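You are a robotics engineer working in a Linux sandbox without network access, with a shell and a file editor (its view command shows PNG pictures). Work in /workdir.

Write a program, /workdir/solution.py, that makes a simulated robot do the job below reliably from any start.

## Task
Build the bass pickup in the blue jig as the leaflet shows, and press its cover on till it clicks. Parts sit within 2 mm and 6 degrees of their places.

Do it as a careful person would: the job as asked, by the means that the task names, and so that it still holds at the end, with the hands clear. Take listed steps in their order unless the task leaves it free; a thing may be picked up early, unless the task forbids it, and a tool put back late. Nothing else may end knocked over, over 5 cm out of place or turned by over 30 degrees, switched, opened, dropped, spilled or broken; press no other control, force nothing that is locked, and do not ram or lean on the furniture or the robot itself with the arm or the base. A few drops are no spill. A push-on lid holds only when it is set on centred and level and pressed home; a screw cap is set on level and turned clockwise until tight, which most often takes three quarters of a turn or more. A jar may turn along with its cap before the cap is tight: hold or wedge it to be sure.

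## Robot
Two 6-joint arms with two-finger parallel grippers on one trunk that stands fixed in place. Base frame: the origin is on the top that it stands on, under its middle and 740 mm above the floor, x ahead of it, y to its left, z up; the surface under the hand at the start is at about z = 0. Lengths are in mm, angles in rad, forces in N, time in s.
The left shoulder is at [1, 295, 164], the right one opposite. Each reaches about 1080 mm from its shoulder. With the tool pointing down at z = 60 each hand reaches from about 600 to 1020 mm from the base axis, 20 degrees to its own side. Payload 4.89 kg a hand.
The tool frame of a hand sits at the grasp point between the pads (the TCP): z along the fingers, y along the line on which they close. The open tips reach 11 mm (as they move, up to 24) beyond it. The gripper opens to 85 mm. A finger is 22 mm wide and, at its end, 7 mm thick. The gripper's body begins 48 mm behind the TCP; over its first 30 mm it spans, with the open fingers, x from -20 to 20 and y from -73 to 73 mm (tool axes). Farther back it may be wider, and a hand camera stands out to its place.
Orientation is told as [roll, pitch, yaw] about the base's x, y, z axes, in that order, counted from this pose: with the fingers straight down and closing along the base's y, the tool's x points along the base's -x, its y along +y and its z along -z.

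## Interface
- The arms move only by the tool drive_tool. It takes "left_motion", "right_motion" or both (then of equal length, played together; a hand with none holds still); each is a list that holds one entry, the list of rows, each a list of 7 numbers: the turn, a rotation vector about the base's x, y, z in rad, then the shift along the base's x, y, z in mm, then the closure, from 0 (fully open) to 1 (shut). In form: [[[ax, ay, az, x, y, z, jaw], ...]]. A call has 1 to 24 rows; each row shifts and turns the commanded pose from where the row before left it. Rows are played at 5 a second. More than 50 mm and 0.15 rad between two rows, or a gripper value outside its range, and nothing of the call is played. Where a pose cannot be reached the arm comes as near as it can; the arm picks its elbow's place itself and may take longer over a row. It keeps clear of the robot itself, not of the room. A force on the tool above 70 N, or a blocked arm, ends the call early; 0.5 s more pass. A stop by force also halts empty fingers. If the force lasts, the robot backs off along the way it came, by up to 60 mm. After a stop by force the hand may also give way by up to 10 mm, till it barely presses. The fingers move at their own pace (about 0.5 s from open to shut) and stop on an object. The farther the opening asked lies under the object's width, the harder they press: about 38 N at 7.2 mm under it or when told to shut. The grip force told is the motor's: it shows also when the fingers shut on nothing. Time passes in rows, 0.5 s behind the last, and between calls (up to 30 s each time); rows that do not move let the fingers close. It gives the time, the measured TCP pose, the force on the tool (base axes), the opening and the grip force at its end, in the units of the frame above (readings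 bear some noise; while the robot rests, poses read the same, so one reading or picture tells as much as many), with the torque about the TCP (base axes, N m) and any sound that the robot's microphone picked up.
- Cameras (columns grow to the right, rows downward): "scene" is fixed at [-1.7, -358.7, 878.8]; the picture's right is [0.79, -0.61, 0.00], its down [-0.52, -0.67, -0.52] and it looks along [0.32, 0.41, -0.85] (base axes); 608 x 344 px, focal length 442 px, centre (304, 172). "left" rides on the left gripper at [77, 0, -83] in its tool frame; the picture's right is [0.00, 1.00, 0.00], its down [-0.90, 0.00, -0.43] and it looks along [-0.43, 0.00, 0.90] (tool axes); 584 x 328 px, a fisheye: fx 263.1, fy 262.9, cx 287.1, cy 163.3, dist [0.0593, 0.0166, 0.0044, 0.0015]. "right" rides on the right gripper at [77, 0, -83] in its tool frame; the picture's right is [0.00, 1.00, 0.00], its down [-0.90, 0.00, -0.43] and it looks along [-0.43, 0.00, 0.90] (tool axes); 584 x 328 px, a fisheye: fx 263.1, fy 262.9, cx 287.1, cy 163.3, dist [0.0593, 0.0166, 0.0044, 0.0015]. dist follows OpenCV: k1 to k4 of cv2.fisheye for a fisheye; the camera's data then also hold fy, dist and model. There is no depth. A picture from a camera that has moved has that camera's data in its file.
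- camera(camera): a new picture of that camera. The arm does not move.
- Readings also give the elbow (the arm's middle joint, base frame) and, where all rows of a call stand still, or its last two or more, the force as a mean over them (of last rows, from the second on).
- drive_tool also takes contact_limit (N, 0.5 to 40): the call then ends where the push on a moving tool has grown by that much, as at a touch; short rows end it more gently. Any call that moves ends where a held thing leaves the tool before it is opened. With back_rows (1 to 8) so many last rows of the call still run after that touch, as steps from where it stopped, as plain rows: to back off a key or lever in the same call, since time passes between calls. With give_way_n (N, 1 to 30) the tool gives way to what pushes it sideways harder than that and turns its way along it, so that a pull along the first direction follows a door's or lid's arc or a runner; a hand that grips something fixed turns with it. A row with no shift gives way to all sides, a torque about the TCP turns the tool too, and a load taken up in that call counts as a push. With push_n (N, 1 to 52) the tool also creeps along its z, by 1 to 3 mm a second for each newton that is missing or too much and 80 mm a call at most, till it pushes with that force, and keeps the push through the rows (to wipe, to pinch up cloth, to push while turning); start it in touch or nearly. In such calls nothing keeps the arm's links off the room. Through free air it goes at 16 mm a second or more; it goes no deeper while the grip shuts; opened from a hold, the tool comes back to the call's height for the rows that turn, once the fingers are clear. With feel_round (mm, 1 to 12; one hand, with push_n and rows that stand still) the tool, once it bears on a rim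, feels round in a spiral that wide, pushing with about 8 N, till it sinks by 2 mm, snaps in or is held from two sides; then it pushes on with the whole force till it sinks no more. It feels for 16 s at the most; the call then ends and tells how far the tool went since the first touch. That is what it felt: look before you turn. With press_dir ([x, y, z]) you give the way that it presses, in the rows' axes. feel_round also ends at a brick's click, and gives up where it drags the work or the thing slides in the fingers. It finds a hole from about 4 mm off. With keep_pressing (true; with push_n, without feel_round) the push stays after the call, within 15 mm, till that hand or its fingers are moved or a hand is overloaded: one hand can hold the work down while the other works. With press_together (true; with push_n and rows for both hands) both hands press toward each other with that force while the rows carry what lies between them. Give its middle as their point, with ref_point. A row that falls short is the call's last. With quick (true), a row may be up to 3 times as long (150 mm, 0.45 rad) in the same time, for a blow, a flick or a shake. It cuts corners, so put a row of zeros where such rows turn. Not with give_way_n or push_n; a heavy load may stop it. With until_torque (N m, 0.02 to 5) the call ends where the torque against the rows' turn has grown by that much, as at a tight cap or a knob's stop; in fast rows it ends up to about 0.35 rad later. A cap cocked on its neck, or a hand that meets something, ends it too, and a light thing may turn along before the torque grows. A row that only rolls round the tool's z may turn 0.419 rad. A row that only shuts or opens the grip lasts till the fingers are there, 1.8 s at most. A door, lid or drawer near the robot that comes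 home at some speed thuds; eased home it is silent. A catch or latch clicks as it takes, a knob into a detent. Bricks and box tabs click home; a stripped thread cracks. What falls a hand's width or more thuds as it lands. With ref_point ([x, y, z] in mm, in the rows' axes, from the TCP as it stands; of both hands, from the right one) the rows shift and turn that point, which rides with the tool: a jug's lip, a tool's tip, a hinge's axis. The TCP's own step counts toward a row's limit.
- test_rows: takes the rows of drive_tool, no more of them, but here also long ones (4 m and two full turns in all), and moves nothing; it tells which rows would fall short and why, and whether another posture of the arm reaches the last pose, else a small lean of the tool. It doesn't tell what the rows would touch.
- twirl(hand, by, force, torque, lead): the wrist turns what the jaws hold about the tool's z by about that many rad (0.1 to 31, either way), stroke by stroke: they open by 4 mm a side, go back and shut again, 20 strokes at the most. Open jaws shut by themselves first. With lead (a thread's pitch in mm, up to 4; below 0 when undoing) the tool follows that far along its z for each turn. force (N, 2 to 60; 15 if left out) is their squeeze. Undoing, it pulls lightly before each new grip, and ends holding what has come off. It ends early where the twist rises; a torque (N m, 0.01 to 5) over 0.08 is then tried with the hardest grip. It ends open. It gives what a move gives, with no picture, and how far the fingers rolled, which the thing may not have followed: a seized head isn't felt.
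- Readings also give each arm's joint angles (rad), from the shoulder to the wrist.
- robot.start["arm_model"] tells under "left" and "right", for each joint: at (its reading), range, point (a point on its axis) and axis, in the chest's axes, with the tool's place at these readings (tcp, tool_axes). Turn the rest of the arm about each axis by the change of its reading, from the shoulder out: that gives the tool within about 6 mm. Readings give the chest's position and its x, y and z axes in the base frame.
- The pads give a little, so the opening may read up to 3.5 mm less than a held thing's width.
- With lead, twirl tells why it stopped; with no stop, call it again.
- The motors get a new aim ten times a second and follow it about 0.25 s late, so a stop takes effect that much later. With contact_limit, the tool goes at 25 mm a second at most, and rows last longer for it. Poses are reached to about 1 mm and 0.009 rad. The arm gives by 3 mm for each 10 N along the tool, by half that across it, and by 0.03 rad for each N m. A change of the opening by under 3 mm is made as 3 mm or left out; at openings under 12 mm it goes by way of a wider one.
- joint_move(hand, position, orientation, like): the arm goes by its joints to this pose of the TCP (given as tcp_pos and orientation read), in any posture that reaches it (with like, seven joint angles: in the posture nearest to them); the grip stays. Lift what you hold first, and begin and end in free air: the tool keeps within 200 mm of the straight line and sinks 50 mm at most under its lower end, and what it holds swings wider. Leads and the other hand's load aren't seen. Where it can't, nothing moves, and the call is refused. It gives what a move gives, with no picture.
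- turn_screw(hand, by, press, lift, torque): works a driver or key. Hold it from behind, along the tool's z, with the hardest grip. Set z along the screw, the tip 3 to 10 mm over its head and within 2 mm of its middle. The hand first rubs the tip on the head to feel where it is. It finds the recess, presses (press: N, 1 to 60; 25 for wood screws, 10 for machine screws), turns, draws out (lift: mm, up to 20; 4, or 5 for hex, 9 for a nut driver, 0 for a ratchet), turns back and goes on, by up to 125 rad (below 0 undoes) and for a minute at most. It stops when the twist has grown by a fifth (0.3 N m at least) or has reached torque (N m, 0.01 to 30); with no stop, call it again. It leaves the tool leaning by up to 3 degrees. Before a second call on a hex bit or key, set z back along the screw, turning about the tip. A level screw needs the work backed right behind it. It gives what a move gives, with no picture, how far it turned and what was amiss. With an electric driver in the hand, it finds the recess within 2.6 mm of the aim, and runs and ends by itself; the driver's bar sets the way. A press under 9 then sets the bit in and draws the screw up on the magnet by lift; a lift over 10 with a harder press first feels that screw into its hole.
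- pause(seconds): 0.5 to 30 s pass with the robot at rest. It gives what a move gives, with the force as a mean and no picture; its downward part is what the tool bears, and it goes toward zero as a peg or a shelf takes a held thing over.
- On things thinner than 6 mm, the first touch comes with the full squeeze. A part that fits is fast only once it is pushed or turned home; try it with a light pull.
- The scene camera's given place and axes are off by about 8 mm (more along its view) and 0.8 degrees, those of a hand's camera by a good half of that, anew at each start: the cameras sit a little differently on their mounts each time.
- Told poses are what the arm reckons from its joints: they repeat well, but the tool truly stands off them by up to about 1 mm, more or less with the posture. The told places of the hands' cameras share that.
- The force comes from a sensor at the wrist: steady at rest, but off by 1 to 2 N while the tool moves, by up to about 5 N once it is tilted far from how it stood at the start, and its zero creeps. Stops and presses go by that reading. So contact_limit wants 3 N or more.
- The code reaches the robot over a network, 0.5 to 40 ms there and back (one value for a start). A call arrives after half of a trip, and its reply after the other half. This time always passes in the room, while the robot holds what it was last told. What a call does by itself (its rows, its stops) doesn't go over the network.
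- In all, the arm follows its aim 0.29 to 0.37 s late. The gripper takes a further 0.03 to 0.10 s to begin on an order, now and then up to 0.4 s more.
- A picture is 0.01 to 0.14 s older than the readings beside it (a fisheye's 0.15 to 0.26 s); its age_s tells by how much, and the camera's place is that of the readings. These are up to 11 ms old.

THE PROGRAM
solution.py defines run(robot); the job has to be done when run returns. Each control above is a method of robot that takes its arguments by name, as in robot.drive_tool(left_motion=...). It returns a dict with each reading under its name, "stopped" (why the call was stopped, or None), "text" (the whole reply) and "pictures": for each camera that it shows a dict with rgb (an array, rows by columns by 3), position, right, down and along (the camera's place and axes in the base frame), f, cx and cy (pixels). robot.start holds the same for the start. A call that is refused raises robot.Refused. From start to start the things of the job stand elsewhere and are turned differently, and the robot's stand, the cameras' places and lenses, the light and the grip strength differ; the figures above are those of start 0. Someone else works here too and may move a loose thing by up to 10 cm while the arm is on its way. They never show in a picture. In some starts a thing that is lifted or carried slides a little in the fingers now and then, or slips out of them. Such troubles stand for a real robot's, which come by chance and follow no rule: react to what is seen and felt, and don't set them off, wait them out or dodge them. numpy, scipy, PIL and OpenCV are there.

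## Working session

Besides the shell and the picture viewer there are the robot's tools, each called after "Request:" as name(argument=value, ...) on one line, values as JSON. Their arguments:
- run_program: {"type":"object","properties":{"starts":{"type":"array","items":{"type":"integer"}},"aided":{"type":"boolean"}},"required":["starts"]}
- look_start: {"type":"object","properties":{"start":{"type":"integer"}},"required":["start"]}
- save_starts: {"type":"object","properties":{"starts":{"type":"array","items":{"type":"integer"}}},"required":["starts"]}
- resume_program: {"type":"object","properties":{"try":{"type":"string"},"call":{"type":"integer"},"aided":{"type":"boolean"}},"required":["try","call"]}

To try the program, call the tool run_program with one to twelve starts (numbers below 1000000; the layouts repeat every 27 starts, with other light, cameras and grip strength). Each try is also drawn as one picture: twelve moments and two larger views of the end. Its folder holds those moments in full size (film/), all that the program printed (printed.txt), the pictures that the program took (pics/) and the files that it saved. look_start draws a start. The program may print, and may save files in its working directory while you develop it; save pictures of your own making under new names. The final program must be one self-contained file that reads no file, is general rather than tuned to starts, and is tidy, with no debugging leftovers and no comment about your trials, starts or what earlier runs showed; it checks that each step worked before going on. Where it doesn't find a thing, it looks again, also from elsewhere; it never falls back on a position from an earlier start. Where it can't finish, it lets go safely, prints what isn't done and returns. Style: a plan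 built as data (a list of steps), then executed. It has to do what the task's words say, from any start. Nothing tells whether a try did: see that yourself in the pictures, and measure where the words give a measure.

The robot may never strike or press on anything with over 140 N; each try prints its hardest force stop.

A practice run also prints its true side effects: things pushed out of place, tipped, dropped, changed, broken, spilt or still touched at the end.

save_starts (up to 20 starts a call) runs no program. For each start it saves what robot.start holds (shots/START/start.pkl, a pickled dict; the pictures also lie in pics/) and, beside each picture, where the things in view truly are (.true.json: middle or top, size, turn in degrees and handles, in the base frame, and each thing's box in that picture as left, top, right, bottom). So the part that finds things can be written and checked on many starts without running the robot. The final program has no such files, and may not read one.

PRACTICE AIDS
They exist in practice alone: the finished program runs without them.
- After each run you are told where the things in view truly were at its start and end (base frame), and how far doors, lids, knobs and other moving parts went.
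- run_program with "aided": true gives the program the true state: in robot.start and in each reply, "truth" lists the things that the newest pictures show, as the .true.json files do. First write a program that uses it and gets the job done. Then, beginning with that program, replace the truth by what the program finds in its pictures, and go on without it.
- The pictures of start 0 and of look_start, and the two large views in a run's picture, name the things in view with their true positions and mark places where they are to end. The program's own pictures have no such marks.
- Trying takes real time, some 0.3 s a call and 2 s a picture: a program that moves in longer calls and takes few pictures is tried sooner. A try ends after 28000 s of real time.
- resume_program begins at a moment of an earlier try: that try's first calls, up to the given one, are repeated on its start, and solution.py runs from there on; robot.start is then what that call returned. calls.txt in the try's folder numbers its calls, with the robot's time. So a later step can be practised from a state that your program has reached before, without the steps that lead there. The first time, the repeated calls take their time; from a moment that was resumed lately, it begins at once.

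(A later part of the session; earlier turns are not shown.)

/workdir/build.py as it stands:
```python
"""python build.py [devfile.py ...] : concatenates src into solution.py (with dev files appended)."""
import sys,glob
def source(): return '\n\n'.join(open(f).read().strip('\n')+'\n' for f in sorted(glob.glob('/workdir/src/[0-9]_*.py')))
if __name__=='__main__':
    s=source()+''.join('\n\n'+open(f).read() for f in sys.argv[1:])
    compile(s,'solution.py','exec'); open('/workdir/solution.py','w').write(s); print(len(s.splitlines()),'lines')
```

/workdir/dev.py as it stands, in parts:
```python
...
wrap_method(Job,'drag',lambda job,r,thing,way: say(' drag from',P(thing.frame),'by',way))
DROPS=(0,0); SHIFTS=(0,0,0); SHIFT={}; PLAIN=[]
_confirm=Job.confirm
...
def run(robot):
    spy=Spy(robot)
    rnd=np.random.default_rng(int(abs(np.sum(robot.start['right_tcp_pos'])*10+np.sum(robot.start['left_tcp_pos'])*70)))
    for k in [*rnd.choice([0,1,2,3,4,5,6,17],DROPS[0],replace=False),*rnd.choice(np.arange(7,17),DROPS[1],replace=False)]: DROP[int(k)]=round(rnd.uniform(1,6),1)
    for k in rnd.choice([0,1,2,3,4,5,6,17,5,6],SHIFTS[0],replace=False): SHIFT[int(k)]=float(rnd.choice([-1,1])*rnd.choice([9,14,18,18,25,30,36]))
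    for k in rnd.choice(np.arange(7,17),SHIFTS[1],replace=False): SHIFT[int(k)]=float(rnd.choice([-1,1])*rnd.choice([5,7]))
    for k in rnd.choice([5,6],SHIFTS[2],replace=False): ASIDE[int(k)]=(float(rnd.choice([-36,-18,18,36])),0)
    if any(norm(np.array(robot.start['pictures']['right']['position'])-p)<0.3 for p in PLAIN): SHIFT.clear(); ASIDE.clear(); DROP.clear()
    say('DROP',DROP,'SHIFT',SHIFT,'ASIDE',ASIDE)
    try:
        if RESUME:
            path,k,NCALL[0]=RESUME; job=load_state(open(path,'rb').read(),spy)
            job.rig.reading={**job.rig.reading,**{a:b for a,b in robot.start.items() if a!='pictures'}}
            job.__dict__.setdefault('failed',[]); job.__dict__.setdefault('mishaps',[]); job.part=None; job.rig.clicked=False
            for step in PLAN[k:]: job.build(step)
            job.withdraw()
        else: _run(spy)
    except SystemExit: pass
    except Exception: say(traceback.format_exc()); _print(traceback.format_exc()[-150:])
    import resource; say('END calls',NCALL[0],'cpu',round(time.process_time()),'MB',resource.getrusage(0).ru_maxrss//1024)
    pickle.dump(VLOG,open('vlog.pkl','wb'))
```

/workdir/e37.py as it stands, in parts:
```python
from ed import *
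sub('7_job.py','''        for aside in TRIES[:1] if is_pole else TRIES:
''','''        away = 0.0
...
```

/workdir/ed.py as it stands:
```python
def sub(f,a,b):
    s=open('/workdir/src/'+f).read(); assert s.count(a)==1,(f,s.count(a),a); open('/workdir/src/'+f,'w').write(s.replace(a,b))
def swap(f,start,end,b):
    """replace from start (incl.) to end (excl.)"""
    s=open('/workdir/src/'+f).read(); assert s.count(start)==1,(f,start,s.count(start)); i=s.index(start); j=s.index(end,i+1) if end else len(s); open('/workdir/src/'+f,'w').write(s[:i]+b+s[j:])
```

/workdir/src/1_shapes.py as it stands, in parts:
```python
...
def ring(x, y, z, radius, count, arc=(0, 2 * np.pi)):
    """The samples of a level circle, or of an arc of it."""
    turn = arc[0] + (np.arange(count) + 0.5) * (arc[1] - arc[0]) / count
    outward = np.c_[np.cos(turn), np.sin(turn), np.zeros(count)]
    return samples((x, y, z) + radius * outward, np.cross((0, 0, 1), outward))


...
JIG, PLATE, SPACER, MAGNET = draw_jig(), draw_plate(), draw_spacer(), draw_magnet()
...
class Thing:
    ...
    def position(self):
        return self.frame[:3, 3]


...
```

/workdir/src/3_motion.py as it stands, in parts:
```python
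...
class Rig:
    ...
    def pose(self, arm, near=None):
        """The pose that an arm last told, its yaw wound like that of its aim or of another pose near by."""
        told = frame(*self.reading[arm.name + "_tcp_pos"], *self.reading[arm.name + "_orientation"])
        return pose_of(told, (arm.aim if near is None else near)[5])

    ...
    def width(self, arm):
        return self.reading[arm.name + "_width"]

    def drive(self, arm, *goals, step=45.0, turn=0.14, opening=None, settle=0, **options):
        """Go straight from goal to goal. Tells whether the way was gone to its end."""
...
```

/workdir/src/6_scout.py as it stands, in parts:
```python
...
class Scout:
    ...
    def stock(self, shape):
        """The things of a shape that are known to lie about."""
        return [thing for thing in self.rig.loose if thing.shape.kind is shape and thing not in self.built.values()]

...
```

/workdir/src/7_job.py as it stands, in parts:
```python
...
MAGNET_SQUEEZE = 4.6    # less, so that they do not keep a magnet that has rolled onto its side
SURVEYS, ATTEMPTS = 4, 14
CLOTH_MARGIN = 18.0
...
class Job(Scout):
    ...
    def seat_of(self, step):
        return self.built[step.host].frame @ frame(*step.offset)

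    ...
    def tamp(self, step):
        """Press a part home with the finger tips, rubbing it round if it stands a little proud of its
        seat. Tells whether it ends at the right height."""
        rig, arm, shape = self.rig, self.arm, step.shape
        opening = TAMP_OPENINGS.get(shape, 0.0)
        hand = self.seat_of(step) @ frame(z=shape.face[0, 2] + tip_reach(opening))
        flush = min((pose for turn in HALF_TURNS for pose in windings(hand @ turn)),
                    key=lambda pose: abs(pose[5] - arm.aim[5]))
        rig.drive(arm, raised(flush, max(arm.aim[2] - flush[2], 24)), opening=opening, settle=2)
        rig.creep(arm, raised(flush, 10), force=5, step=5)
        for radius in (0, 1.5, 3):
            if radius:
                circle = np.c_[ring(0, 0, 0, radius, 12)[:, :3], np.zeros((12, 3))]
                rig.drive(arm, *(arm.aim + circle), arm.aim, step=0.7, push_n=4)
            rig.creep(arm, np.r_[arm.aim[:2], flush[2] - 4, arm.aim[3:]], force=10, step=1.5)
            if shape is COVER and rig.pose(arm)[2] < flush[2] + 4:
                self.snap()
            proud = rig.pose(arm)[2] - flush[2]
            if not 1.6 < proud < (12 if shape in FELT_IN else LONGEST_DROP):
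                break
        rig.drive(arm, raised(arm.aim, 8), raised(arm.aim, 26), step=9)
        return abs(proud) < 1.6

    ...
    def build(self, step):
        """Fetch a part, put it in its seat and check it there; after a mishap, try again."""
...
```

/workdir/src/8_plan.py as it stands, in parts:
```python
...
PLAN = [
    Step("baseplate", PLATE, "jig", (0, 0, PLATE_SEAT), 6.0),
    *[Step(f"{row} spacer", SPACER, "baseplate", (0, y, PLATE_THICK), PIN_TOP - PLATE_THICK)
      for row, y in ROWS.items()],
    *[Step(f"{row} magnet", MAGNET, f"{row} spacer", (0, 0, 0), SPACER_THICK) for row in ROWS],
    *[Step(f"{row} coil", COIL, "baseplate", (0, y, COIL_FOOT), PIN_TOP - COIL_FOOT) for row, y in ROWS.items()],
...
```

View /workdir/v/three.png

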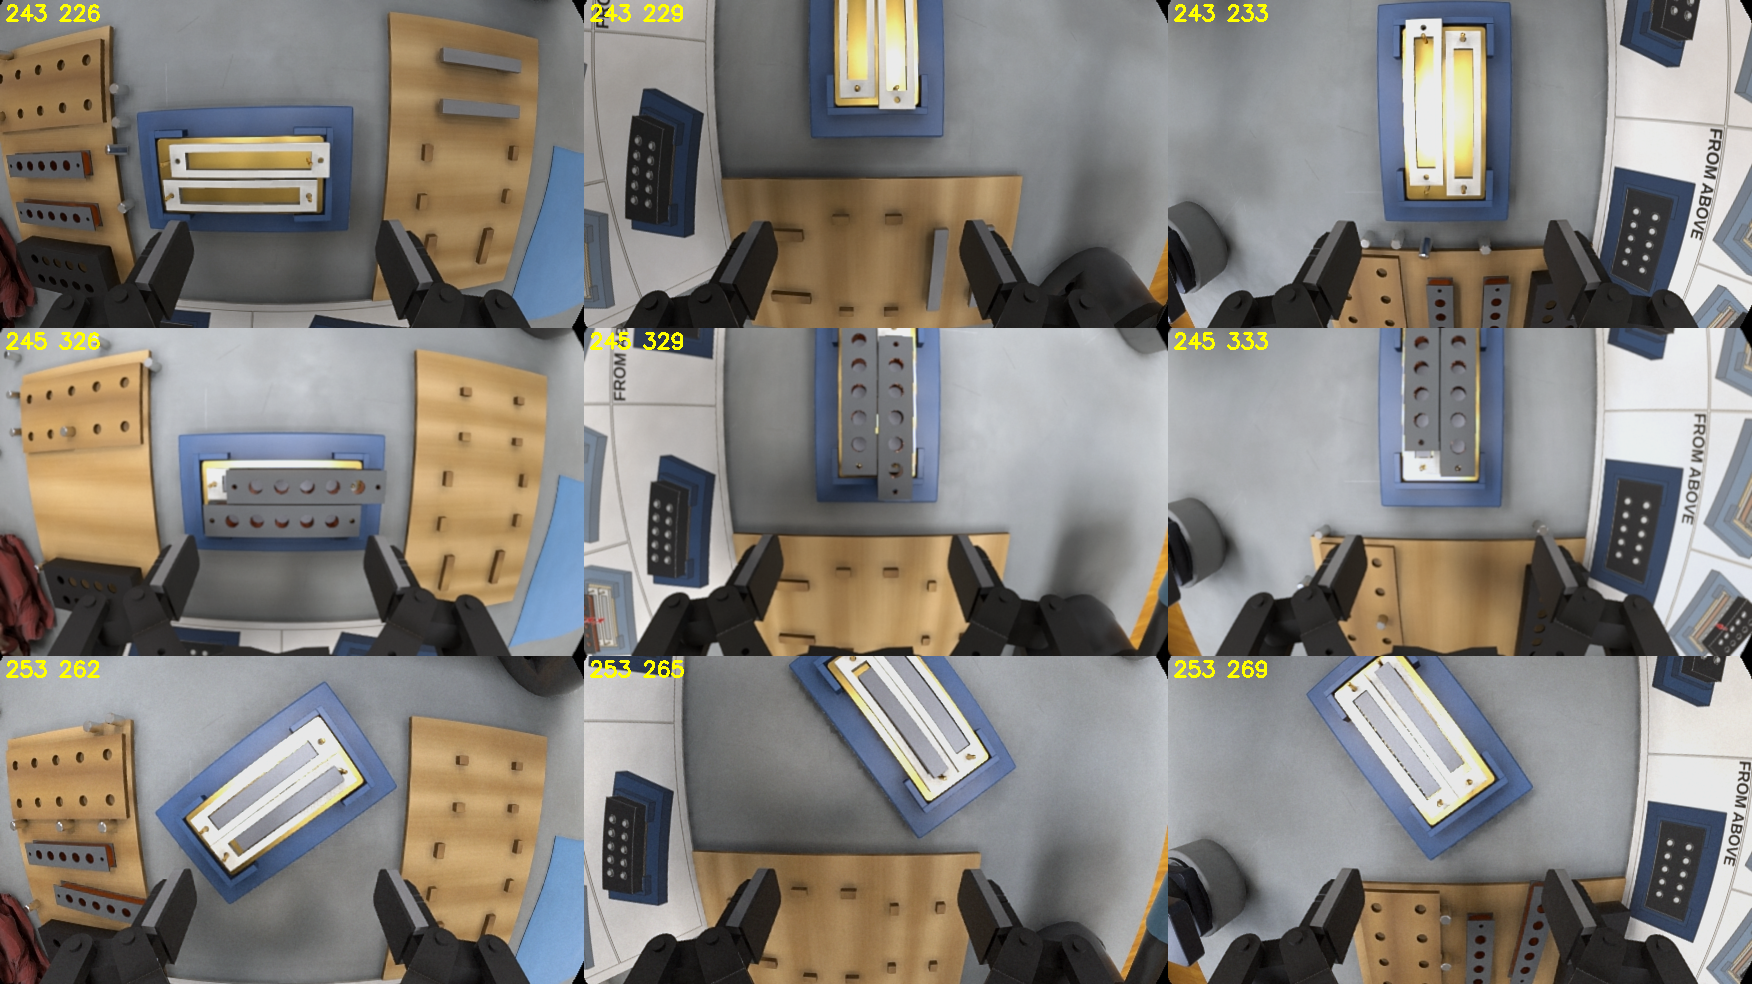

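```bash
cd /workdir && export OMP_NUM_THREADS=1 OPENBLAS_NUM_THREADS=1 && cat > e38.py <<'E'
from ed import *
sub('7_job.py','''                circle = np.c_[ring(0, 0, 0, radius, 12)[:, :3], np.zeros((12, 3))]
                rig.drive(arm, *(arm.aim + circle), arm.aim, step=0.7, push_n=4)
''','''                loop = ring(0, 0, 0, radius, 18)[:, :3] * [MAGNET_STROKE if shape is MAGNET else 1, 1, 1]
                rig.drive(arm, *(arm.aim + loop @ np.c_[hand[:3, :3].T, np.zeros((3, 3))]), arm.aim, step=3, push_n=4)
''')
sub('7_job.py','''SURVEYS, ATTEMPTS''','''MAGNET_STROKE = 2.7     # a magnet is rubbed so many times farther along its slot than across it
SURVEYS, ATTEMPTS''')
E
python e38.py && python - <<'E'
s=open('dev.py').read()
s=s.replace("""            path,k,NCALL[0]=RESUME; job=""","""            if isinstance(RESUME,list):
                def tm(r): return next(float(l.split()[1]) for l in open(os.path.dirname(r[0])+'/calls.txt') if l.split()[0]==str(r[2]))
                path,k,NCALL[0],was=min(RESUME,key=lambda r:abs(r[4]-robot.start['time']))[:4]; SHIFT.clear(); ASIDE.clear(); DROP.clear()
            else: path,k,NCALL[0]=RESUME; was=None
            job=""")
s=s.replace("""            for step in PLAN[k:]: job.build(step)""","""            if was:
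                job.arm.aim=job.rig.pose(job.arm); job.arm.opening=job.rig.width(job.arm); job.arm.held=None
                job.part=min(job.stock(PLAN[k].shape),key=lambda t:norm(t.position[:2]-was)); job.part.frame=job.seat_of(PLAN[k]); globals()['STOP_AT']=k+1
            for step in PLAN[k:]: job.build(step)""")
open('dev.py','w').write(s)
E
grep -n "slipped" -B3 -A4 runs/034_start243/log.txt | tail -9 | cut -c1-160; grep -n "not in its seat" -B3 -A2 runs/034_start245/log.txt | cut -c1-160; grep -E '^(159|160|161|162) ' runs/034_start243/calls.txt; grep -E '^316 ' runs/034_start245/calls.txt; grep -E '^(250|259) ' runs/034_start253/calls.txt; grep -n "def pose" -A8 src/3_motion.py
```

```text
--
137-   #156 r n3 d [0. 0. 8.]  -> [296.7 340.1  48.4] [   -2     3 -1576] F [-0.2  0.  -1.1] w 24.0  
138-   #157 r n3 d [ 0.  0. 32.]  -> [296.6 340.2  80.5] [   -2     3 -1576] F [ 0.3  0.4 -0.5] w 24.0  
139-   #159 r n8 d [   0.44 -204.97   16.74]  -> [297.2 134.7  97.5] [    2     5 -1567] F [-0.2  0.4 -0.5] w 16.1 stopped in row 8 (right hand): the held thing
140:!! near spacer: the spacer slipped out of the fingers
141-   #160 r n3 d [ 0.  0. 25.]  -> [297.2 134.4 122.3] [    2     2 -1567] F [ 0.   0.3 -0.7] w 16.1  
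142-   #161 r n3 d [-0.09  0.56  0.  ]  -> [296.7 135.3 122.7] [    2     2 -1567] F [ 0.   0.2 -0.3] w 10.1  
143-   #162 r n12 d [  0.12  -0.04 -51.75] co=5 -> [297.2 135.   70.7] [    2     2 -1567] F [ 0.2  0.6 -0.2] w 10.1  
144-   #163 r n11 d [  0.     0.   -13.98] co=10 -> [297.  135.3  62.8] [    2     3 -1567] F [0.6 0.  1. ] w 10.1 STOP 
309- tamp True 0.35
310-   #315 r n3 d [ 0.  0. 20.]  -> [298.2 137.2 120.4] [   0   -7 1573] F [ 0.   0.5 -0.4] w 84.8  
311- seat #316 False [ 0.01 -0.01 -0.   -0.   -0.    0.11] 0.68
312:!! near coil: the coil is not in its seat
313-   #317 r n3 d [ 0.  0. 25.]  -> [298.2 137.  144.7] [   0   -7 1573] F [-0.1  0.4 -0.8] w 84.8  
314-   #318 r n3 d [ 0.22 -0.52  0.  ]  -> [298.4 137.  144.6] [   3    0 1572] F [0.2 0.6 0.5] w 0.0  
159 233.8 s drive_tool
160 235.1 s drive_tool
161 236.4 s drive_tool
162 239.5 s drive_tool
316 435.6 s camera
250 377.1 s drive_tool
259 400.2 s drive_tool
127:    def pose(self, arm, near=None):
128-        """The pose that an arm last told, its yaw wound like that of its aim or of another pose near by."""
129-        told = frame(*self.reading[arm.name + "_tcp_pos"], *self.reading[arm.name + "_orientation"])
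130-        return pose_of(told, (arm.aim if near is None else near)[5])
131-
132-    def force(self, arm):
133-        return np.array(self.reading[arm.name + "_contact_force"])
134-
135-    def width(self, arm):
```

```bash
cd /workdir && export OMP_NUM_THREADS=1 OPENBLAS_NUM_THREADS=1 && cat > cfg.py <<'E'
STOP_AT=99; DROPS=(0,0)
RESUME=[('/workdir/runs/034_start243/state02.pkl',2,159,(296,340),233.8),('/workdir/runs/034_start245/state06.pkl',6,316,(355,-70),435.6),('/workdir/runs/034_start253/state04.pkl',4,259,(215,340),400.2)]
E
python build.py dev.py cfg.py
```

```text
2465 lines
```

Request:
resume_program(try="034_start253", call=259)

```text
start 253: the program ran to its end; ended at 424 s after 11 calls; force stops 0; side effects: none; picture: runs/035_start253/film.png
truly, at the start (base frame, mm): blue pickup jig middle [250.0, 140.0, 17.0], turned 126.0 degrees; brass baseplate middle [410.0, 340.0, 25.0], turned -90.0 degrees; white spacer frame middle [297.0, 340.0, 18.0], turned -90.0 degrees; grey magnet bar middle [215.0, 340.0, 18.0], turned -90.0 degrees; copper-wound coil middle [303.0, -70.0, 15.0], turned -90.0 degrees; white spacer frame middle [341.0, 340.0, 18.0], turned -90.0 degrees; grey magnet bar middle [257.0, 340.0, 18.0], turned -90.0 degrees; copper-wound coil middle [353.0, -39.0, 15.0], turned -96.0 degrees; steel pole piece middle [181.0, 6.0, 18.0], turned 81.0 degrees; steel pole piece middle [272.0, -9.0, 18.0], turned 159.0 degrees; steel pole piece middle [272.0, -62.0, 18.0], turned -23.0 degrees; steel pole piece middle [283.0, -218.0, 10.0], turned 138.0 degrees; steel pole piece middle [238.0, -211.0, 10.0], turned 53.0 degrees; steel pole piece middle [369.0, -146.0, 18.0], turned 78.0 degrees; steel pole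 piece middle [185.0, -18.0, 18.0], turned -30.0 degrees; steel pole piece middle [144.0, -183.0, 10.0], turned -2.0 degrees
truly, at the end (base frame, mm): blue pickup jig middle [250.0, 140.0, 17.0], turned 126.0 degrees; brass baseplate middle [250.0, 139.0, 38.0], turned -54.0 degrees; white spacer frame middle [240.0, 132.0, 34.0], turned -53.0 degrees; grey magnet bar middle [261.0, 145.0, 34.0], turned -53.0 degrees; copper-wound coil middle [303.0, -70.0, 15.0], turned -90.0 degrees; white spacer frame middle [261.0, 146.0, 34.0], turned -54.0 degrees; grey magnet bar middle [240.0, 132.0, 34.0], turned -53.0 degrees; copper-wound coil middle [353.0, -39.0, 15.0], turned -96.0 degrees; steel pole piece middle [181.0, 6.0, 18.0], turned 81.0 degrees; steel pole piece middle [272.0, -9.0, 18.0], turned 159.0 degrees; steel pole piece middle [272.0, -62.0, 18.0], turned -23.0 degrees; steel pole piece middle [283.0, -218.0, 10.0], turned 138.0 degrees; steel pole piece middle [238.0, -211.0, 10.0], turned 53.0 degrees; steel pole piece middle [369.0, -146.0, 18.0], turned 78.0 degrees; steel pole piece middle [185.0, -18.0, 18.0], turned -30.0 degrees; steel pole piece middle [144.0, -183.0, 10.0], turned -2.0 degrees
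```

Request:
resume_program(try="034_start243", call=159)

```text
start 243: the program ran to its end; ended at 334 s after 63 calls; force stops 0; side effects: none; picture: runs/036_start243/film.png
truly, at the start (base frame, mm): blue pickup jig middle [310.0, 135.0, 17.0], turned -90.0 degrees; brass baseplate middle [410.0, 340.0, 25.0], turned -90.0 degrees; white spacer frame middle [297.0, 340.0, 18.0], turned -90.0 degrees; grey magnet bar middle [215.0, 340.0, 18.0], turned -90.0 degrees; copper-wound coil middle [303.0, -70.0, 15.0], turned -90.0 degrees; white spacer frame middle [341.0, 340.0, 18.0], turned -90.0 degrees; grey magnet bar middle [257.0, 340.0, 18.0], turned -90.0 degrees; copper-wound coil middle [355.0, -70.0, 15.0], turned -90.0 degrees; steel pole piece middle [239.0, 27.0, 10.0], turned 98.0 degrees; steel pole piece middle [267.0, 27.0, 10.0], turned 48.0 degrees; steel pole piece middle [187.0, -120.0, 18.0], turned -76.0 degrees; steel pole piece middle [258.0, -219.0, 10.0], turned 32.0 degrees; steel pole piece middle [291.0, 19.0, 10.0], turned 91.0 degrees; steel pole piece middle [343.0, 22.0, 10.0], turned -42.0 degrees; steel pole piece middle [164.0, -204.0, 10.0], turned 15.0 degrees; steel pole piece middle [198.0, -187.0, 10.0], turned -176.0 degrees
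truly, at the end (base frame, mm): blue pickup jig middle [310.0, 135.0, 17.0], turned -90.0 degrees; brass baseplate middle [311.0, 135.0, 38.0], turned -90.0 degrees; white spacer frame middle [298.0, 135.0, 34.0], turned -90.0 degrees; grey magnet bar middle [215.0, 340.0, 18.0], turned -90.0 degrees; copper-wound coil middle [303.0, -70.0, 15.0], turned -90.0 degrees; white spacer frame middle [324.0, 134.0, 34.0], turned -90.0 degrees; grey magnet bar middle [257.0, 340.0, 18.0], turned -90.0 degrees; copper-wound coil middle [355.0, -70.0, 15.0], turned -90.0 degrees; steel pole piece middle [239.0, 27.0, 10.0], turned 98.0 degrees; steel pole piece middle [267.0, 27.0, 10.0], turned 48.0 degrees; steel pole piece middle [187.0, -120.0, 18.0], turned -76.0 degrees; steel pole piece middle [258.0, -219.0, 10.0], turned 32.0 degrees; steel pole piece middle [291.0, 19.0, 10.0], turned 91.0 degrees; steel pole piece middle [343.0, 22.0, 10.0], turned -42.0 degrees; steel pole piece middle [164.0, -204.0, 10.0], turned 15.0 degrees; steel pole piece middle [198.0, -187.0, 10.0], turned -176.0 degrees
```

Request:
resume_program(try="034_start245", call=316)

```text
start 245: the program ran to its end; ended at 543 s after 61 calls; force stops 0; side effects: none; picture: runs/037_start245/film.png
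truly, at the start (base frame, mm): blue pickup jig middle [310.0, 135.0, 17.0], turned -90.0 degrees; brass baseplate middle [410.0, 340.0, 25.0], turned -90.0 degrees; white spacer frame middle [297.0, 340.0, 18.0], turned -90.0 degrees; grey magnet bar middle [215.0, 340.0, 18.0], turned -90.0 degrees; copper-wound coil middle [303.0, -70.0, 15.0], turned -90.0 degrees; white spacer frame middle [341.0, 340.0, 18.0], turned -90.0 degrees; grey magnet bar middle [257.0, 340.0, 18.0], turned -90.0 degrees; copper-wound coil middle [355.0, -70.0, 15.0], turned -90.0 degrees; steel pole piece middle [165.0, -38.0, 10.0], turned 100.0 degrees; steel pole piece middle [196.0, 21.0, 10.0], turned -125.0 degrees; steel pole piece middle [262.0, -218.0, 10.0], turned -55.0 degrees; steel pole piece middle [92.0, -181.0, 10.0], turned 61.0 degrees; steel pole piece middle [250.0, -70.0, 18.0], turned -38.0 degrees; steel pole piece middle [399.0, -150.0, 18.0], turned 174.0 degrees; steel pole piece middle [399.0, 28.0, 10.0], turned -139.0 degrees; steel pole piece middle [243.0, -162.0, 10.0], turned 50.0 degrees
truly, at the end (base frame, mm): blue pickup jig middle [310.0, 135.0, 17.0], turned -90.0 degrees; brass baseplate middle [311.0, 136.0, 38.0], turned -90.0 degrees; white spacer frame middle [299.0, 136.0, 34.0], turned -90.0 degrees; grey magnet bar middle [298.0, 136.0, 34.0], turned -90.0 degrees; copper-wound coil middle [323.0, 136.0, 43.0], turned -90.0 degrees; white spacer frame middle [323.0, 136.0, 34.0], turned -90.0 degrees; grey magnet bar middle [323.0, 137.0, 34.0], turned -90.0 degrees; copper-wound coil middle [298.0, 135.0, 43.0], turned -90.0 degrees; steel pole piece middle [165.0, -38.0, 10.0], turned 100.0 degrees; steel pole piece middle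 [196.0, 21.0, 10.0], turned -125.0 degrees; steel pole piece middle [262.0, -218.0, 10.0], turned -55.0 degrees; steel pole piece middle [250.0, -70.0, 18.0], turned -38.0 degrees; steel pole piece middle [399.0, -150.0, 18.0], turned 174.0 degrees; steel pole piece middle [399.0, 28.0, 10.0], turned -139.0 degrees; steel pole piece middle [243.0, -162.0, 10.0], turned 50.0 degrees; steel pole piece middle [201.0, -166.0, 10.0], turned 166.0 degrees
```

```bash
cd /workdir; for s in 035_start253 036_start243 037_start245; do echo "=== $s"; grep -E -v '^   #' runs/$s/log.txt | sed 's/jig \[[^]]*\]//' | cut -c1-170; done; grep 'pu=4' runs/035_start253/log.txt runs/036_start243/log.txt | cut -c1-200; grep -E 'coil|Inject|seat #|grip' runs/034_start216/log.txt | awk '/== 5/,/== 7/' | sed 's/jig \[[^]]*\]//' | cut -c1-170 | head -14; grep -c . runs/034_start216/printed.txt; python summ.py 034 2>/dev/null | tail -30 | cut -c1-200
```

```text
=== 035_start253
DROP {} SHIFT {} ASIDE {}
== 4 near magnet after call 259 t=400.2 cpu=1
 tamp True -0.03
 seat #270 True [0. 0. 0. 0. 0. 0.] 0.79
END calls 270 cpu 1 MB 163
=== 036_start243
DROP {} SHIFT {} ASIDE {}
== 2 near spacer after call 159 t=233.8 cpu=1
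 tamp False 1.73
 seek spacer missing 0  [298.36 144.65  30.93   0.26  -0.18  90.01] 0.9
 search spacer [297.11 135.19  29.87] missing 0 [array([298.36, 144.65,  30.93,   0.26,  -0.18,  90.01])]
 grasp right at [298.36 144.65  30.93   0.26  -0.18  90.01] cost 15.7 [298.47 206.56  57.35  -0.26   0.18 -89.99] 24.0 36.0 False
 confirm #181 spacer True [298.77 142.32  31.     0.25  -0.15  90.15] 0.59
 set_down [213.58 198.11  53.78  -0.08  -0.05 -90.07]
 grasp right at [213.71 135.55   0.     0.     0.   -89.94] cost 2.0 [213.71 135.55  26.22   0.     0.   -89.94] 24.0 36.0 True
 confirm #197 spacer True [212.69 137.8   -0.22   0.01   0.15 -90.68] 0.92
 sight #206 grip [  0.69   0.   -26.62  -0.     0.14  -0.08] ag 0.89  0.79 off seat [ 0.19 -0.98 40.79 -0.22  0.14 -0.35]
 sight #209 grip [  0.72   0.02 -26.61  -0.01   0.08  -0.06] ag 0.91  0.86 off seat [-0.23 -0.35 24.98 -0.25  0.06  0.22]
 insert True (0, 0) err [0.19 0.1  3.7 ] [ 0.41  0.01 -0.14] lowest 5.0
 tamp True -0.1
 seat #222 True [-0.59 -0.25 -0.    0.    0.    0.07] 0.95
END calls 222 cpu 6 MB 204
=== 037_start245
DROP {} SHIFT {} ASIDE {}
== 6 near coil after call 316 t=435.6 cpu=1
 tamp True 0.27
 seat #323 False [-0.23 -0.02  0.   -0.   -0.    0.02] 0.67
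 seek coil missing 0  [298.41 154.34  36.04   0.83   0.49  90.15] 0.74
 search coil [298.31 136.37  36.73] missing 0 [array([298.41, 154.34,  36.04,   0.83,   0.49,  90.15])]
 grasp right at [298.41 154.34  36.04   0.83   0.49  90.15] cost 12.0 [298.73 209.61  67.49  -0.83  -0.49 -89.85] 24.0 36.0 False
 confirm #336 coil True [298.68 152.93  36.08   0.83   0.5   90.1 ] 0.96
 set_down [214.46 190.98  60.68   0.08  -0.12 -89.92]
 grasp right at [214.73 135.51   0.     0.     0.   -89.97] cost 0.7 [214.73 135.51  31.92   0.     0.   -89.97] 24.0 36.0 True
 confirm #352 coil True [214.22 136.5   -0.02   0.     0.03 -90.27] 0.98
 sight #361 grip [  0.03   0.18 -31.67  -0.    -0.07   0.03] ag 0.87  0.77 off seat [-0.13 -0.46 34.73 -0.02 -0.02  0.16]
 sight #364 grip [ -0.13   0.17 -31.62   0.    -0.16   0.04] ag 0.97  0.75 off seat [ 0.28 -0.   18.24 -0.05 -0.09 -0.05]
 insert True (0, 0) err [-0.21 -0.05  6.01] [ 0.13 -0.02 -0.08] lowest 6.5
 tamp True 0.33
 seat #377 True [ 0.39 -0.1   0.    0.    0.    0.11] 0.81
END calls 377 cpu 29 MB 187
runs/035_start253/log.txt:   #264 r n21 d [0. 0. 0.] pu=4 -> [259.8 149.7  64.2] [  -2   -3 2206] F [-1.9  1.9  4.1] w 0.0  
runs/035_start253/log.txt:   #266 r n23 d [0. 0. 0.] pu=4 -> [258.8 150.3  60.3] [  -2    0 2206] F [-1.7  3.5  5.2] w 0.0  
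runs/036_start243/log.txt:   #164 r n19 d [0. 0. 0.] pu=4 -> [296.9 134.8  62.8] [    2     4 -1567] F [-1.2 -1.3  5.6] w 10.1  
runs/036_start243/log.txt:   #166 r n21 d [0. 0. 0.] pu=4 -> [296.9 134.1  62.5] [    2     7 -1566] F [-0.8 -2.3  5.9] w 10.1  
== 5 far coil after call 223 t=320.1 cpu=42
 confirm #226 coil True [303.28 -69.88   8.1   -0.08   0.25  89.94] 0.99
 sight #235 grip [ -0.14   0.22 -31.99   0.01  -0.09  -0.03] ag 0.87  0.84 off seat [   0.35   -0.98   34.13    0.39   -0.09 -179.95]
 sight #238 grip [ -0.14   0.27 -31.9    0.    -0.02  -0.07] ag 0.9  0.86 off seat [   0.29    0.34   18.     -0.07   -0.01 -179.96]
 seat #251 True [-0.45  0.25  0.   -0.    0.   -0.03] 0.97
== 6 near coil after call 251 t=357.4 cpu=44
 confirm #254 coil True [355.07 -69.8    8.13   0.05  -0.14  90.  ] 0.99
 sight #263 grip [  0.08   0.27 -32.41  -0.     0.1   -0.04] ag 0.83  0.88 off seat [  -0.14   -0.14   34.54    0.13    0.01 -179.89]
 sight #266 grip [  0.09   0.23 -32.38  -0.     0.15  -0.  ] ag 0.89  0.86 off seat [  0.09   0.26  18.17  -0.35   0.03 179.71]
 seat #279 True [-0.34  0.47 -0.   -0.   -0.   -0.01] 0.96
 sight #291 grip [ -0.57   0.31 -28.62  -0.    -0.67   0.  ] ag 0.43  0.89 off seat [ 82.56  27.71  34.37   0.23  -0.74 179.82]
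 sight #294 grip [ -0.57   0.31 -28.62  -0.    -0.67   0.  ] ag 0.53  0.92 off seat [ -0.17   0.02  19.52   0.13   0.13 179.92]
 seat #303 True [-0. -0.  0.  0.  0. -0.] 0
 sight #315 grip [ -0.78   0.23 -29.1   -0.01   0.06   0.  ] ag 0.51  0.77 off seat [  64.59   28.12   40.39   -0.23   -0.12 -179.89]
2
```

```bash
cd /workdir && export OMP_NUM_THREADS=1 OPENBLAS_NUM_THREADS=1 && diff -ru src_old11 src | grep -v '^diff' | cut -c1-140; awk 'length>120{print FILENAME": "FNR}' src/*.py; sed -i 's/DROP\[int(k)\]=round(rnd.uniform(1,6),1)/DROP[int(k)]=round(rnd.uniform(*WHEN),1)/; s/^DROPS=(0,0); SHIFTS/WHEN=(1,6); DROPS=(0,0); SHIFTS/' dev.py; echo 'STOP_AT=99; DROPS=(2,1); SHIFTS=(1,0,0); WHEN=(3.5,10)' > cfg.py; python build.py dev.py cfg.py && python t51.py 017_start101 2>&1 | tail -3; python t84.py 2>&1 | tail -12 | cut -c1-200
```

```text
--- src_old11/4_finding.py	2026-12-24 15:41:29.912302796 +0000
+++ src/4_finding.py	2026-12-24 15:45:03.000856309 +0000
@@ -4,6 +4,8 @@
 LYING_LEVEL = (2.5, 2.5, 0.3, 0.003, 0.003, 0.04)
 LYING_ASKEW = (3, 3, 3, 0.12, 0.08, 0.05)
 LYING_TUMBLED = (3, 3, 3, 0.2, 0.12, 0.05)
+SLID_IN_HAND = (3.0, 0.3, 2.0, 0.005, 0.08, 0.005)
+CLEAR_MATCH = 0.62      # an agreement that leaves no doubt
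 
 
 def views_of(thing, views, others=(), most=4):
@@ -14,6 +16,14 @@
     return [views[k] for value, k in ranked[:most] if value > 0.15 * ranked[0][0]]
 
 
+def match(thing, views, others=(), within=1.0):
+    """A flat part's agreement with pictures. One with rows of holes agrees fairly well even some
+    holes away from its true place, so it gets none if it fits better there."""
+    shifts = POLE_XS if thing.shape in (COIL, COVER) else [0]
+    merits = support(thing, np.array([thing.frame @ frame(x=x) for x in shifts]), views, others, 1.0)
+    return 0.0 if shifts[merits.argmax()] else agreement([thing], views, others, within)
+
+
 def colour_of(thing, view, others):
     points = apply(thing.frame, thing.shape.face)
     points = points[view.shows(points, [other for other in others if other is not thing])]
@@ -83,7 +93,7 @@
         thing.frame = frames[support(thing, frames, near, known, 2.0).argmax()]
         pin_down(thing, near, known)
         if (tilt_of(thing.frame) < 0.45 and has_room(thing, known)
-                and agreement([thing], near, known) > 0.6 and has_its_colour(thing, near, known)):
+                and match(thing, near, known) > 0.6 and has_its_colour(thing, near, known)):
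             found.append(thing)
     return found
 
@@ -116,6 +126,21 @@
     return [(merit, thing) for merit, thing in found if merit > 0.5]
 
 
+def find_slid(thing, hand, views):
+    """The merit and the likeliest frame of a flat part that has slid between the pads of a hand: a
+    little any way or, if the pictures clearly show it so, far along itself."""
+    grip, found = inv(hand) @ thing.frame, []
+    frames = np.array([hand @ frame(pitch=pitch) @ frame(x=x) @ grip
+                       for x in range(-60, 61) for pitch in np.linspace(-0.1, 0.1, 9)])
+    for start, least in ((thing.frame, 0), (frames[support(thing, frames, views, [], 1.2).argmax()], CLEAR_MATCH)):
+        slid = Thing(thing.shape, start)
+        home_in(slid, views, SLID_IN_HAND, rounds=5)
+        fit([slid], views, SLID_IN_HAND, expected=start)
+        merit = match(slid, views)
+        found.append((merit * (merit > least), slid.frame))
+    return max(found, key=lambda item: item[0])
+
+
 def in_rack_hole(trays, points, radius):
     return (norm(apply(inv(trays.frame), points)[:, None, :2] - RACK_HOLES, axis=2) < radius).any(1)
 
--- src_old11/5_grips.py	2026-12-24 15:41:29.912321976 +0000
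+++ src/5_grips.py	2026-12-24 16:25:15.157515806 +0000
@@ -4,6 +4,7 @@
 Grasp = namedtuple("Grasp", "cost hand width opening direct")
 HOVER = 45.0            # how far short of a thing the hand stops to look at it
 GRIP_DEPTHS = {PLATE: (5.0, 4.0, 3.3), SPACER: (4.5, 3.0), MAGNET: (4.0, 2.8), COIL: (5.0,), COVER: (11.0, 7.0)}
+END_GRIPS = np.array([-2.0, 2.0, 5.0])      # how far beyond a part's end the fingers' middle may be
 HALF_TURNS = (np.eye(4), frame(yaw=np.pi))
 POLE_REACH = tip_reach(2 * POLE_RADIUS)
 STEEPEST = 1.1          # how far the hand leans to take a lying pole piece by its end
@@ -16,7 +17,8 @@
     taken across its thickness, and one that leans may be taken from straight above."""
     kind, roll = thing.shape.kind, np.arctan2(thing.frame[2, 1], thing.frame[2, 2])
     top, wide, holds = kind.face[0, 2], width_of(kind), []
-    asides = {end * aside for aside in (0, 6, 12, 20, 30, 40, 50) for end in SIDES if aside < kind.high[0]}
+    asides = [aside for aside in (0, 6, 12, 20, 30, 40, 50) if aside < kind.high[0]] + list(kind.high[0] + END_GRIPS)
+    asides = {end * aside for aside in asides for end in SIDES}
     if abs(roll) < 0.95:
         holds += [(2 * rank + abs(aside) / 5, frame(x=aside, z=top - depth), wide, abs(aside) <= 20)
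                   for rank, depth in enumerate(GRIP_DEPTHS[kind]) for aside in asides]
--- src_old11/6_scout.py	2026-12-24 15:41:29.912337796 +0000
+++ src/6_scout.py	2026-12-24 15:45:03.000994449 +0000
@@ -273,7 +273,7 @@
             return True
         home_in(thing, [view], (1.2, 1.2, 0.2, 0, 0, 0.02), others, tries=200)
         fit([thing], [view], (2, 2, 0.3, 0.004, 0.004, 0.03), others, expected=before)
-        return agreement([thing], [view], others) > 0.45
+        return match(thing, [view], others) > 0.45
 
     def refit(self, view, play):
         """Fit the jig and what is built in it to a picture: all as one, then the parts within a
--- src_old11/7_job.py	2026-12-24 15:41:29.912356106 +0000
+++ src/7_job.py	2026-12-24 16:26:08.031648715 +0000
@@ -1,9 +1,11 @@
 # ---------------------------------------------------------------- handling the parts
 
 LONGEST_DROP = 7.6      # a part is let go no higher over its seat than this
+LONGEST_SLIDE = 12.0    # a part that has slid farther in the fingers is put down and taken anew
 SNAP_FORCE = 36.0
 SQUEEZE = 8.0           # how far under a part's width the fingers are told to go
 MAGNET_SQUEEZE = 4.6    # less, so that they do not keep a magnet that has rolled onto its side
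+MAGNET_STROKE = 2.7     # a magnet is rubbed so many times farther along its slot than across it
 SURVEYS, ATTEMPTS = 4, 14
 CLOTH_MARGIN = 18.0
 TOPPLING = 0.95         # let go at this roll, a flat part falls onto its underside
@@ -13,7 +15,6 @@
 # How far a part may be from where it is thought to be, along and about its own axes.
 IN_THE_HAND = (1.0, 0.4, 0.5, 0.005, 0.008, 0.006)
 POLE_IN_HAND = (2.0, 0.25, 0.4, 0.005, 0.03, 1e-4)
-SLID_IN_HAND = (3.0, 0.3, 2.0, 0.005, 0.08, 0.005)
 # How far the grip on a part that was put down may stray from the one intended.
 STRAYS = np.vstack([sign * np.diag([15, 15, 0, 0, 0, 0.15])[[0, 1, 5]] for sign in SIDES])
 # Where to try, along and across the seat, as long as a flat part bears on a rim.
@@ -249,19 +250,19 @@
         held.frame = view.hand @ arm.grip
         fit([held], [view], IN_THE_HAND, expected=view.hand @ arm.taken)
         arm.grip = inv(view.hand) @ held.frame
-        if agreement([held], [view]) > 0.62:
+        if match(held, [view]) > CLEAR_MATCH:
             arm.middle += 0.3 * (arm.grip[1, 3] - arm.middle)
             return view
         self.rig.drive(arm, raised(arm.aim, 18), arm.aim + [9, 9, 18, 0, 0, 0], settle=2)
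         earlier, view = copy.copy(view), self.look()
         earlier.told, earlier.fingers = view.told, view.fingers
         held.frame = view.hand @ arm.grip
-        slid = Thing(held.shape, held.frame)
-        home_in(slid, [earlier, view], SLID_IN_HAND, rounds=5)
-        fit([slid], [earlier, view], SLID_IN_HAND, expected=held.frame)
-        if agreement([slid], [earlier, view]) > agreement([held], [earlier, view]) + 0.15:
-            held.frame = slid.frame
-            arm.grip = arm.taken = inv(view.hand) @ slid.frame
+        merit, place = find_slid(held, view.hand, [earlier, view])
+        if merit > match(held, [earlier, view]) + 0.15:
+            slide_way, held.frame = norm(place[:3, 3] - held.position), place
+            arm.grip = arm.taken = inv(view.hand) @ place
+            if slide_way > LONGEST_SLIDE:
+                raise Trouble(f"the {held.shape.name} is {slide_way:.0f} mm out of place in the fingers")
         return view
 
     def sight(self, step, view, play=0.4):
@@ -307,8 +308,8 @@
         rig.creep(arm, raised(flush, 10), force=5, step=5)
         for radius in (0, 1.5, 3):
             if radius:
-                circle = np.c_[ring(0, 0, 0, radius, 12)[:, :3], np.zeros((12, 3))]
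-                rig.drive(arm, *(arm.aim + circle), arm.aim, step=0.7, push_n=4)
+                loop = ring(0, 0, 0, radius, 18)[:, :3] * [MAGNET_STROKE if shape is MAGNET else 1, 1, 1]
+                rig.drive(arm, *(arm.aim + loop @ np.c_[hand[:3, :3].T, np.zeros((3, 3))]), arm.aim, step=3, push_n=4)
             rig.creep(arm, np.r_[arm.aim[:2], flush[2] - 4, arm.aim[3:]], force=10, step=1.5)
             if shape is COVER and rig.pose(arm)[2] < flush[2] + 4:
                 self.snap()
@@ -333,7 +334,7 @@
             fit([thing], [view], IN_ITS_PLAY, others)
         elif not has_its_colour(thing, [view], others):
             return False
-        return agreement([thing], [view], others, 1.75) > 0.4
+        return match(thing, [view], others, 1.75) > 0.4
 
     def check_seat(self, step, thing):
         """Whether a part that has been let go sits right, to the eye and to the touch."""
@@ -350,9 +351,14 @@
             if not (self.go_over_seat(step) and self.sight(step, watch())):
                 raise Trouble("the jig has been moved out of reach")
         rig.drive(arm, raised(self.seat_poses(step)[0], self.headroom(step) + 14), step=15)
+        away = 0.0
         for aside in TRIES[:1] if is_pole else TRIES:
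             rig.creep(arm, raised(self.seat_poses(step)[0], step.entry + 6), force=6, step=5, settle=2)
             self.sight(step, self.look() if is_pole else watch(), 0 if step.shape is COVER else 0.4)
+            along, _, up, _ = (inv(self.seat_of(step)) @ arm.held.frame)[:, 0]
+            if step.shape is MAGNET and abs(up) > 0.012:    # the rim of its slot has pushed one end up
+                away -= 0.9 * np.sign(along * up)
+                aside = (away, 0)
             if self.insert(step, aside):
                 rig.clicked = False
                 if step.shape is COVER:
2464 lines
near pole piece 5 312 1.4
    right [ 467.84 -119.67    7.97   -0.01    0.39   89.88] hand [ -0.    -0.    30.55   0.     0.   180.  ] 56.6 63.1 2.4 True
cover 330 0.3
031_start205 [323.1  243.81   0.36  -0.08   0.46 180.  ] grasps []
   None
drag [-125.      0.06    0.  ]
2.599330186843872
031_start205 [323.1  231.81   0.36  -0.08   0.46 180.  ] grasps []
   None
drag [15.   -0.01 -0.  ]
0.16683363914489746
031_start205 [323.1  238.81   0.47  -0.08   0.46 178.  ] grasps []
   None
drag [-105.      0.05    0.  ]
1.454585075378418
```

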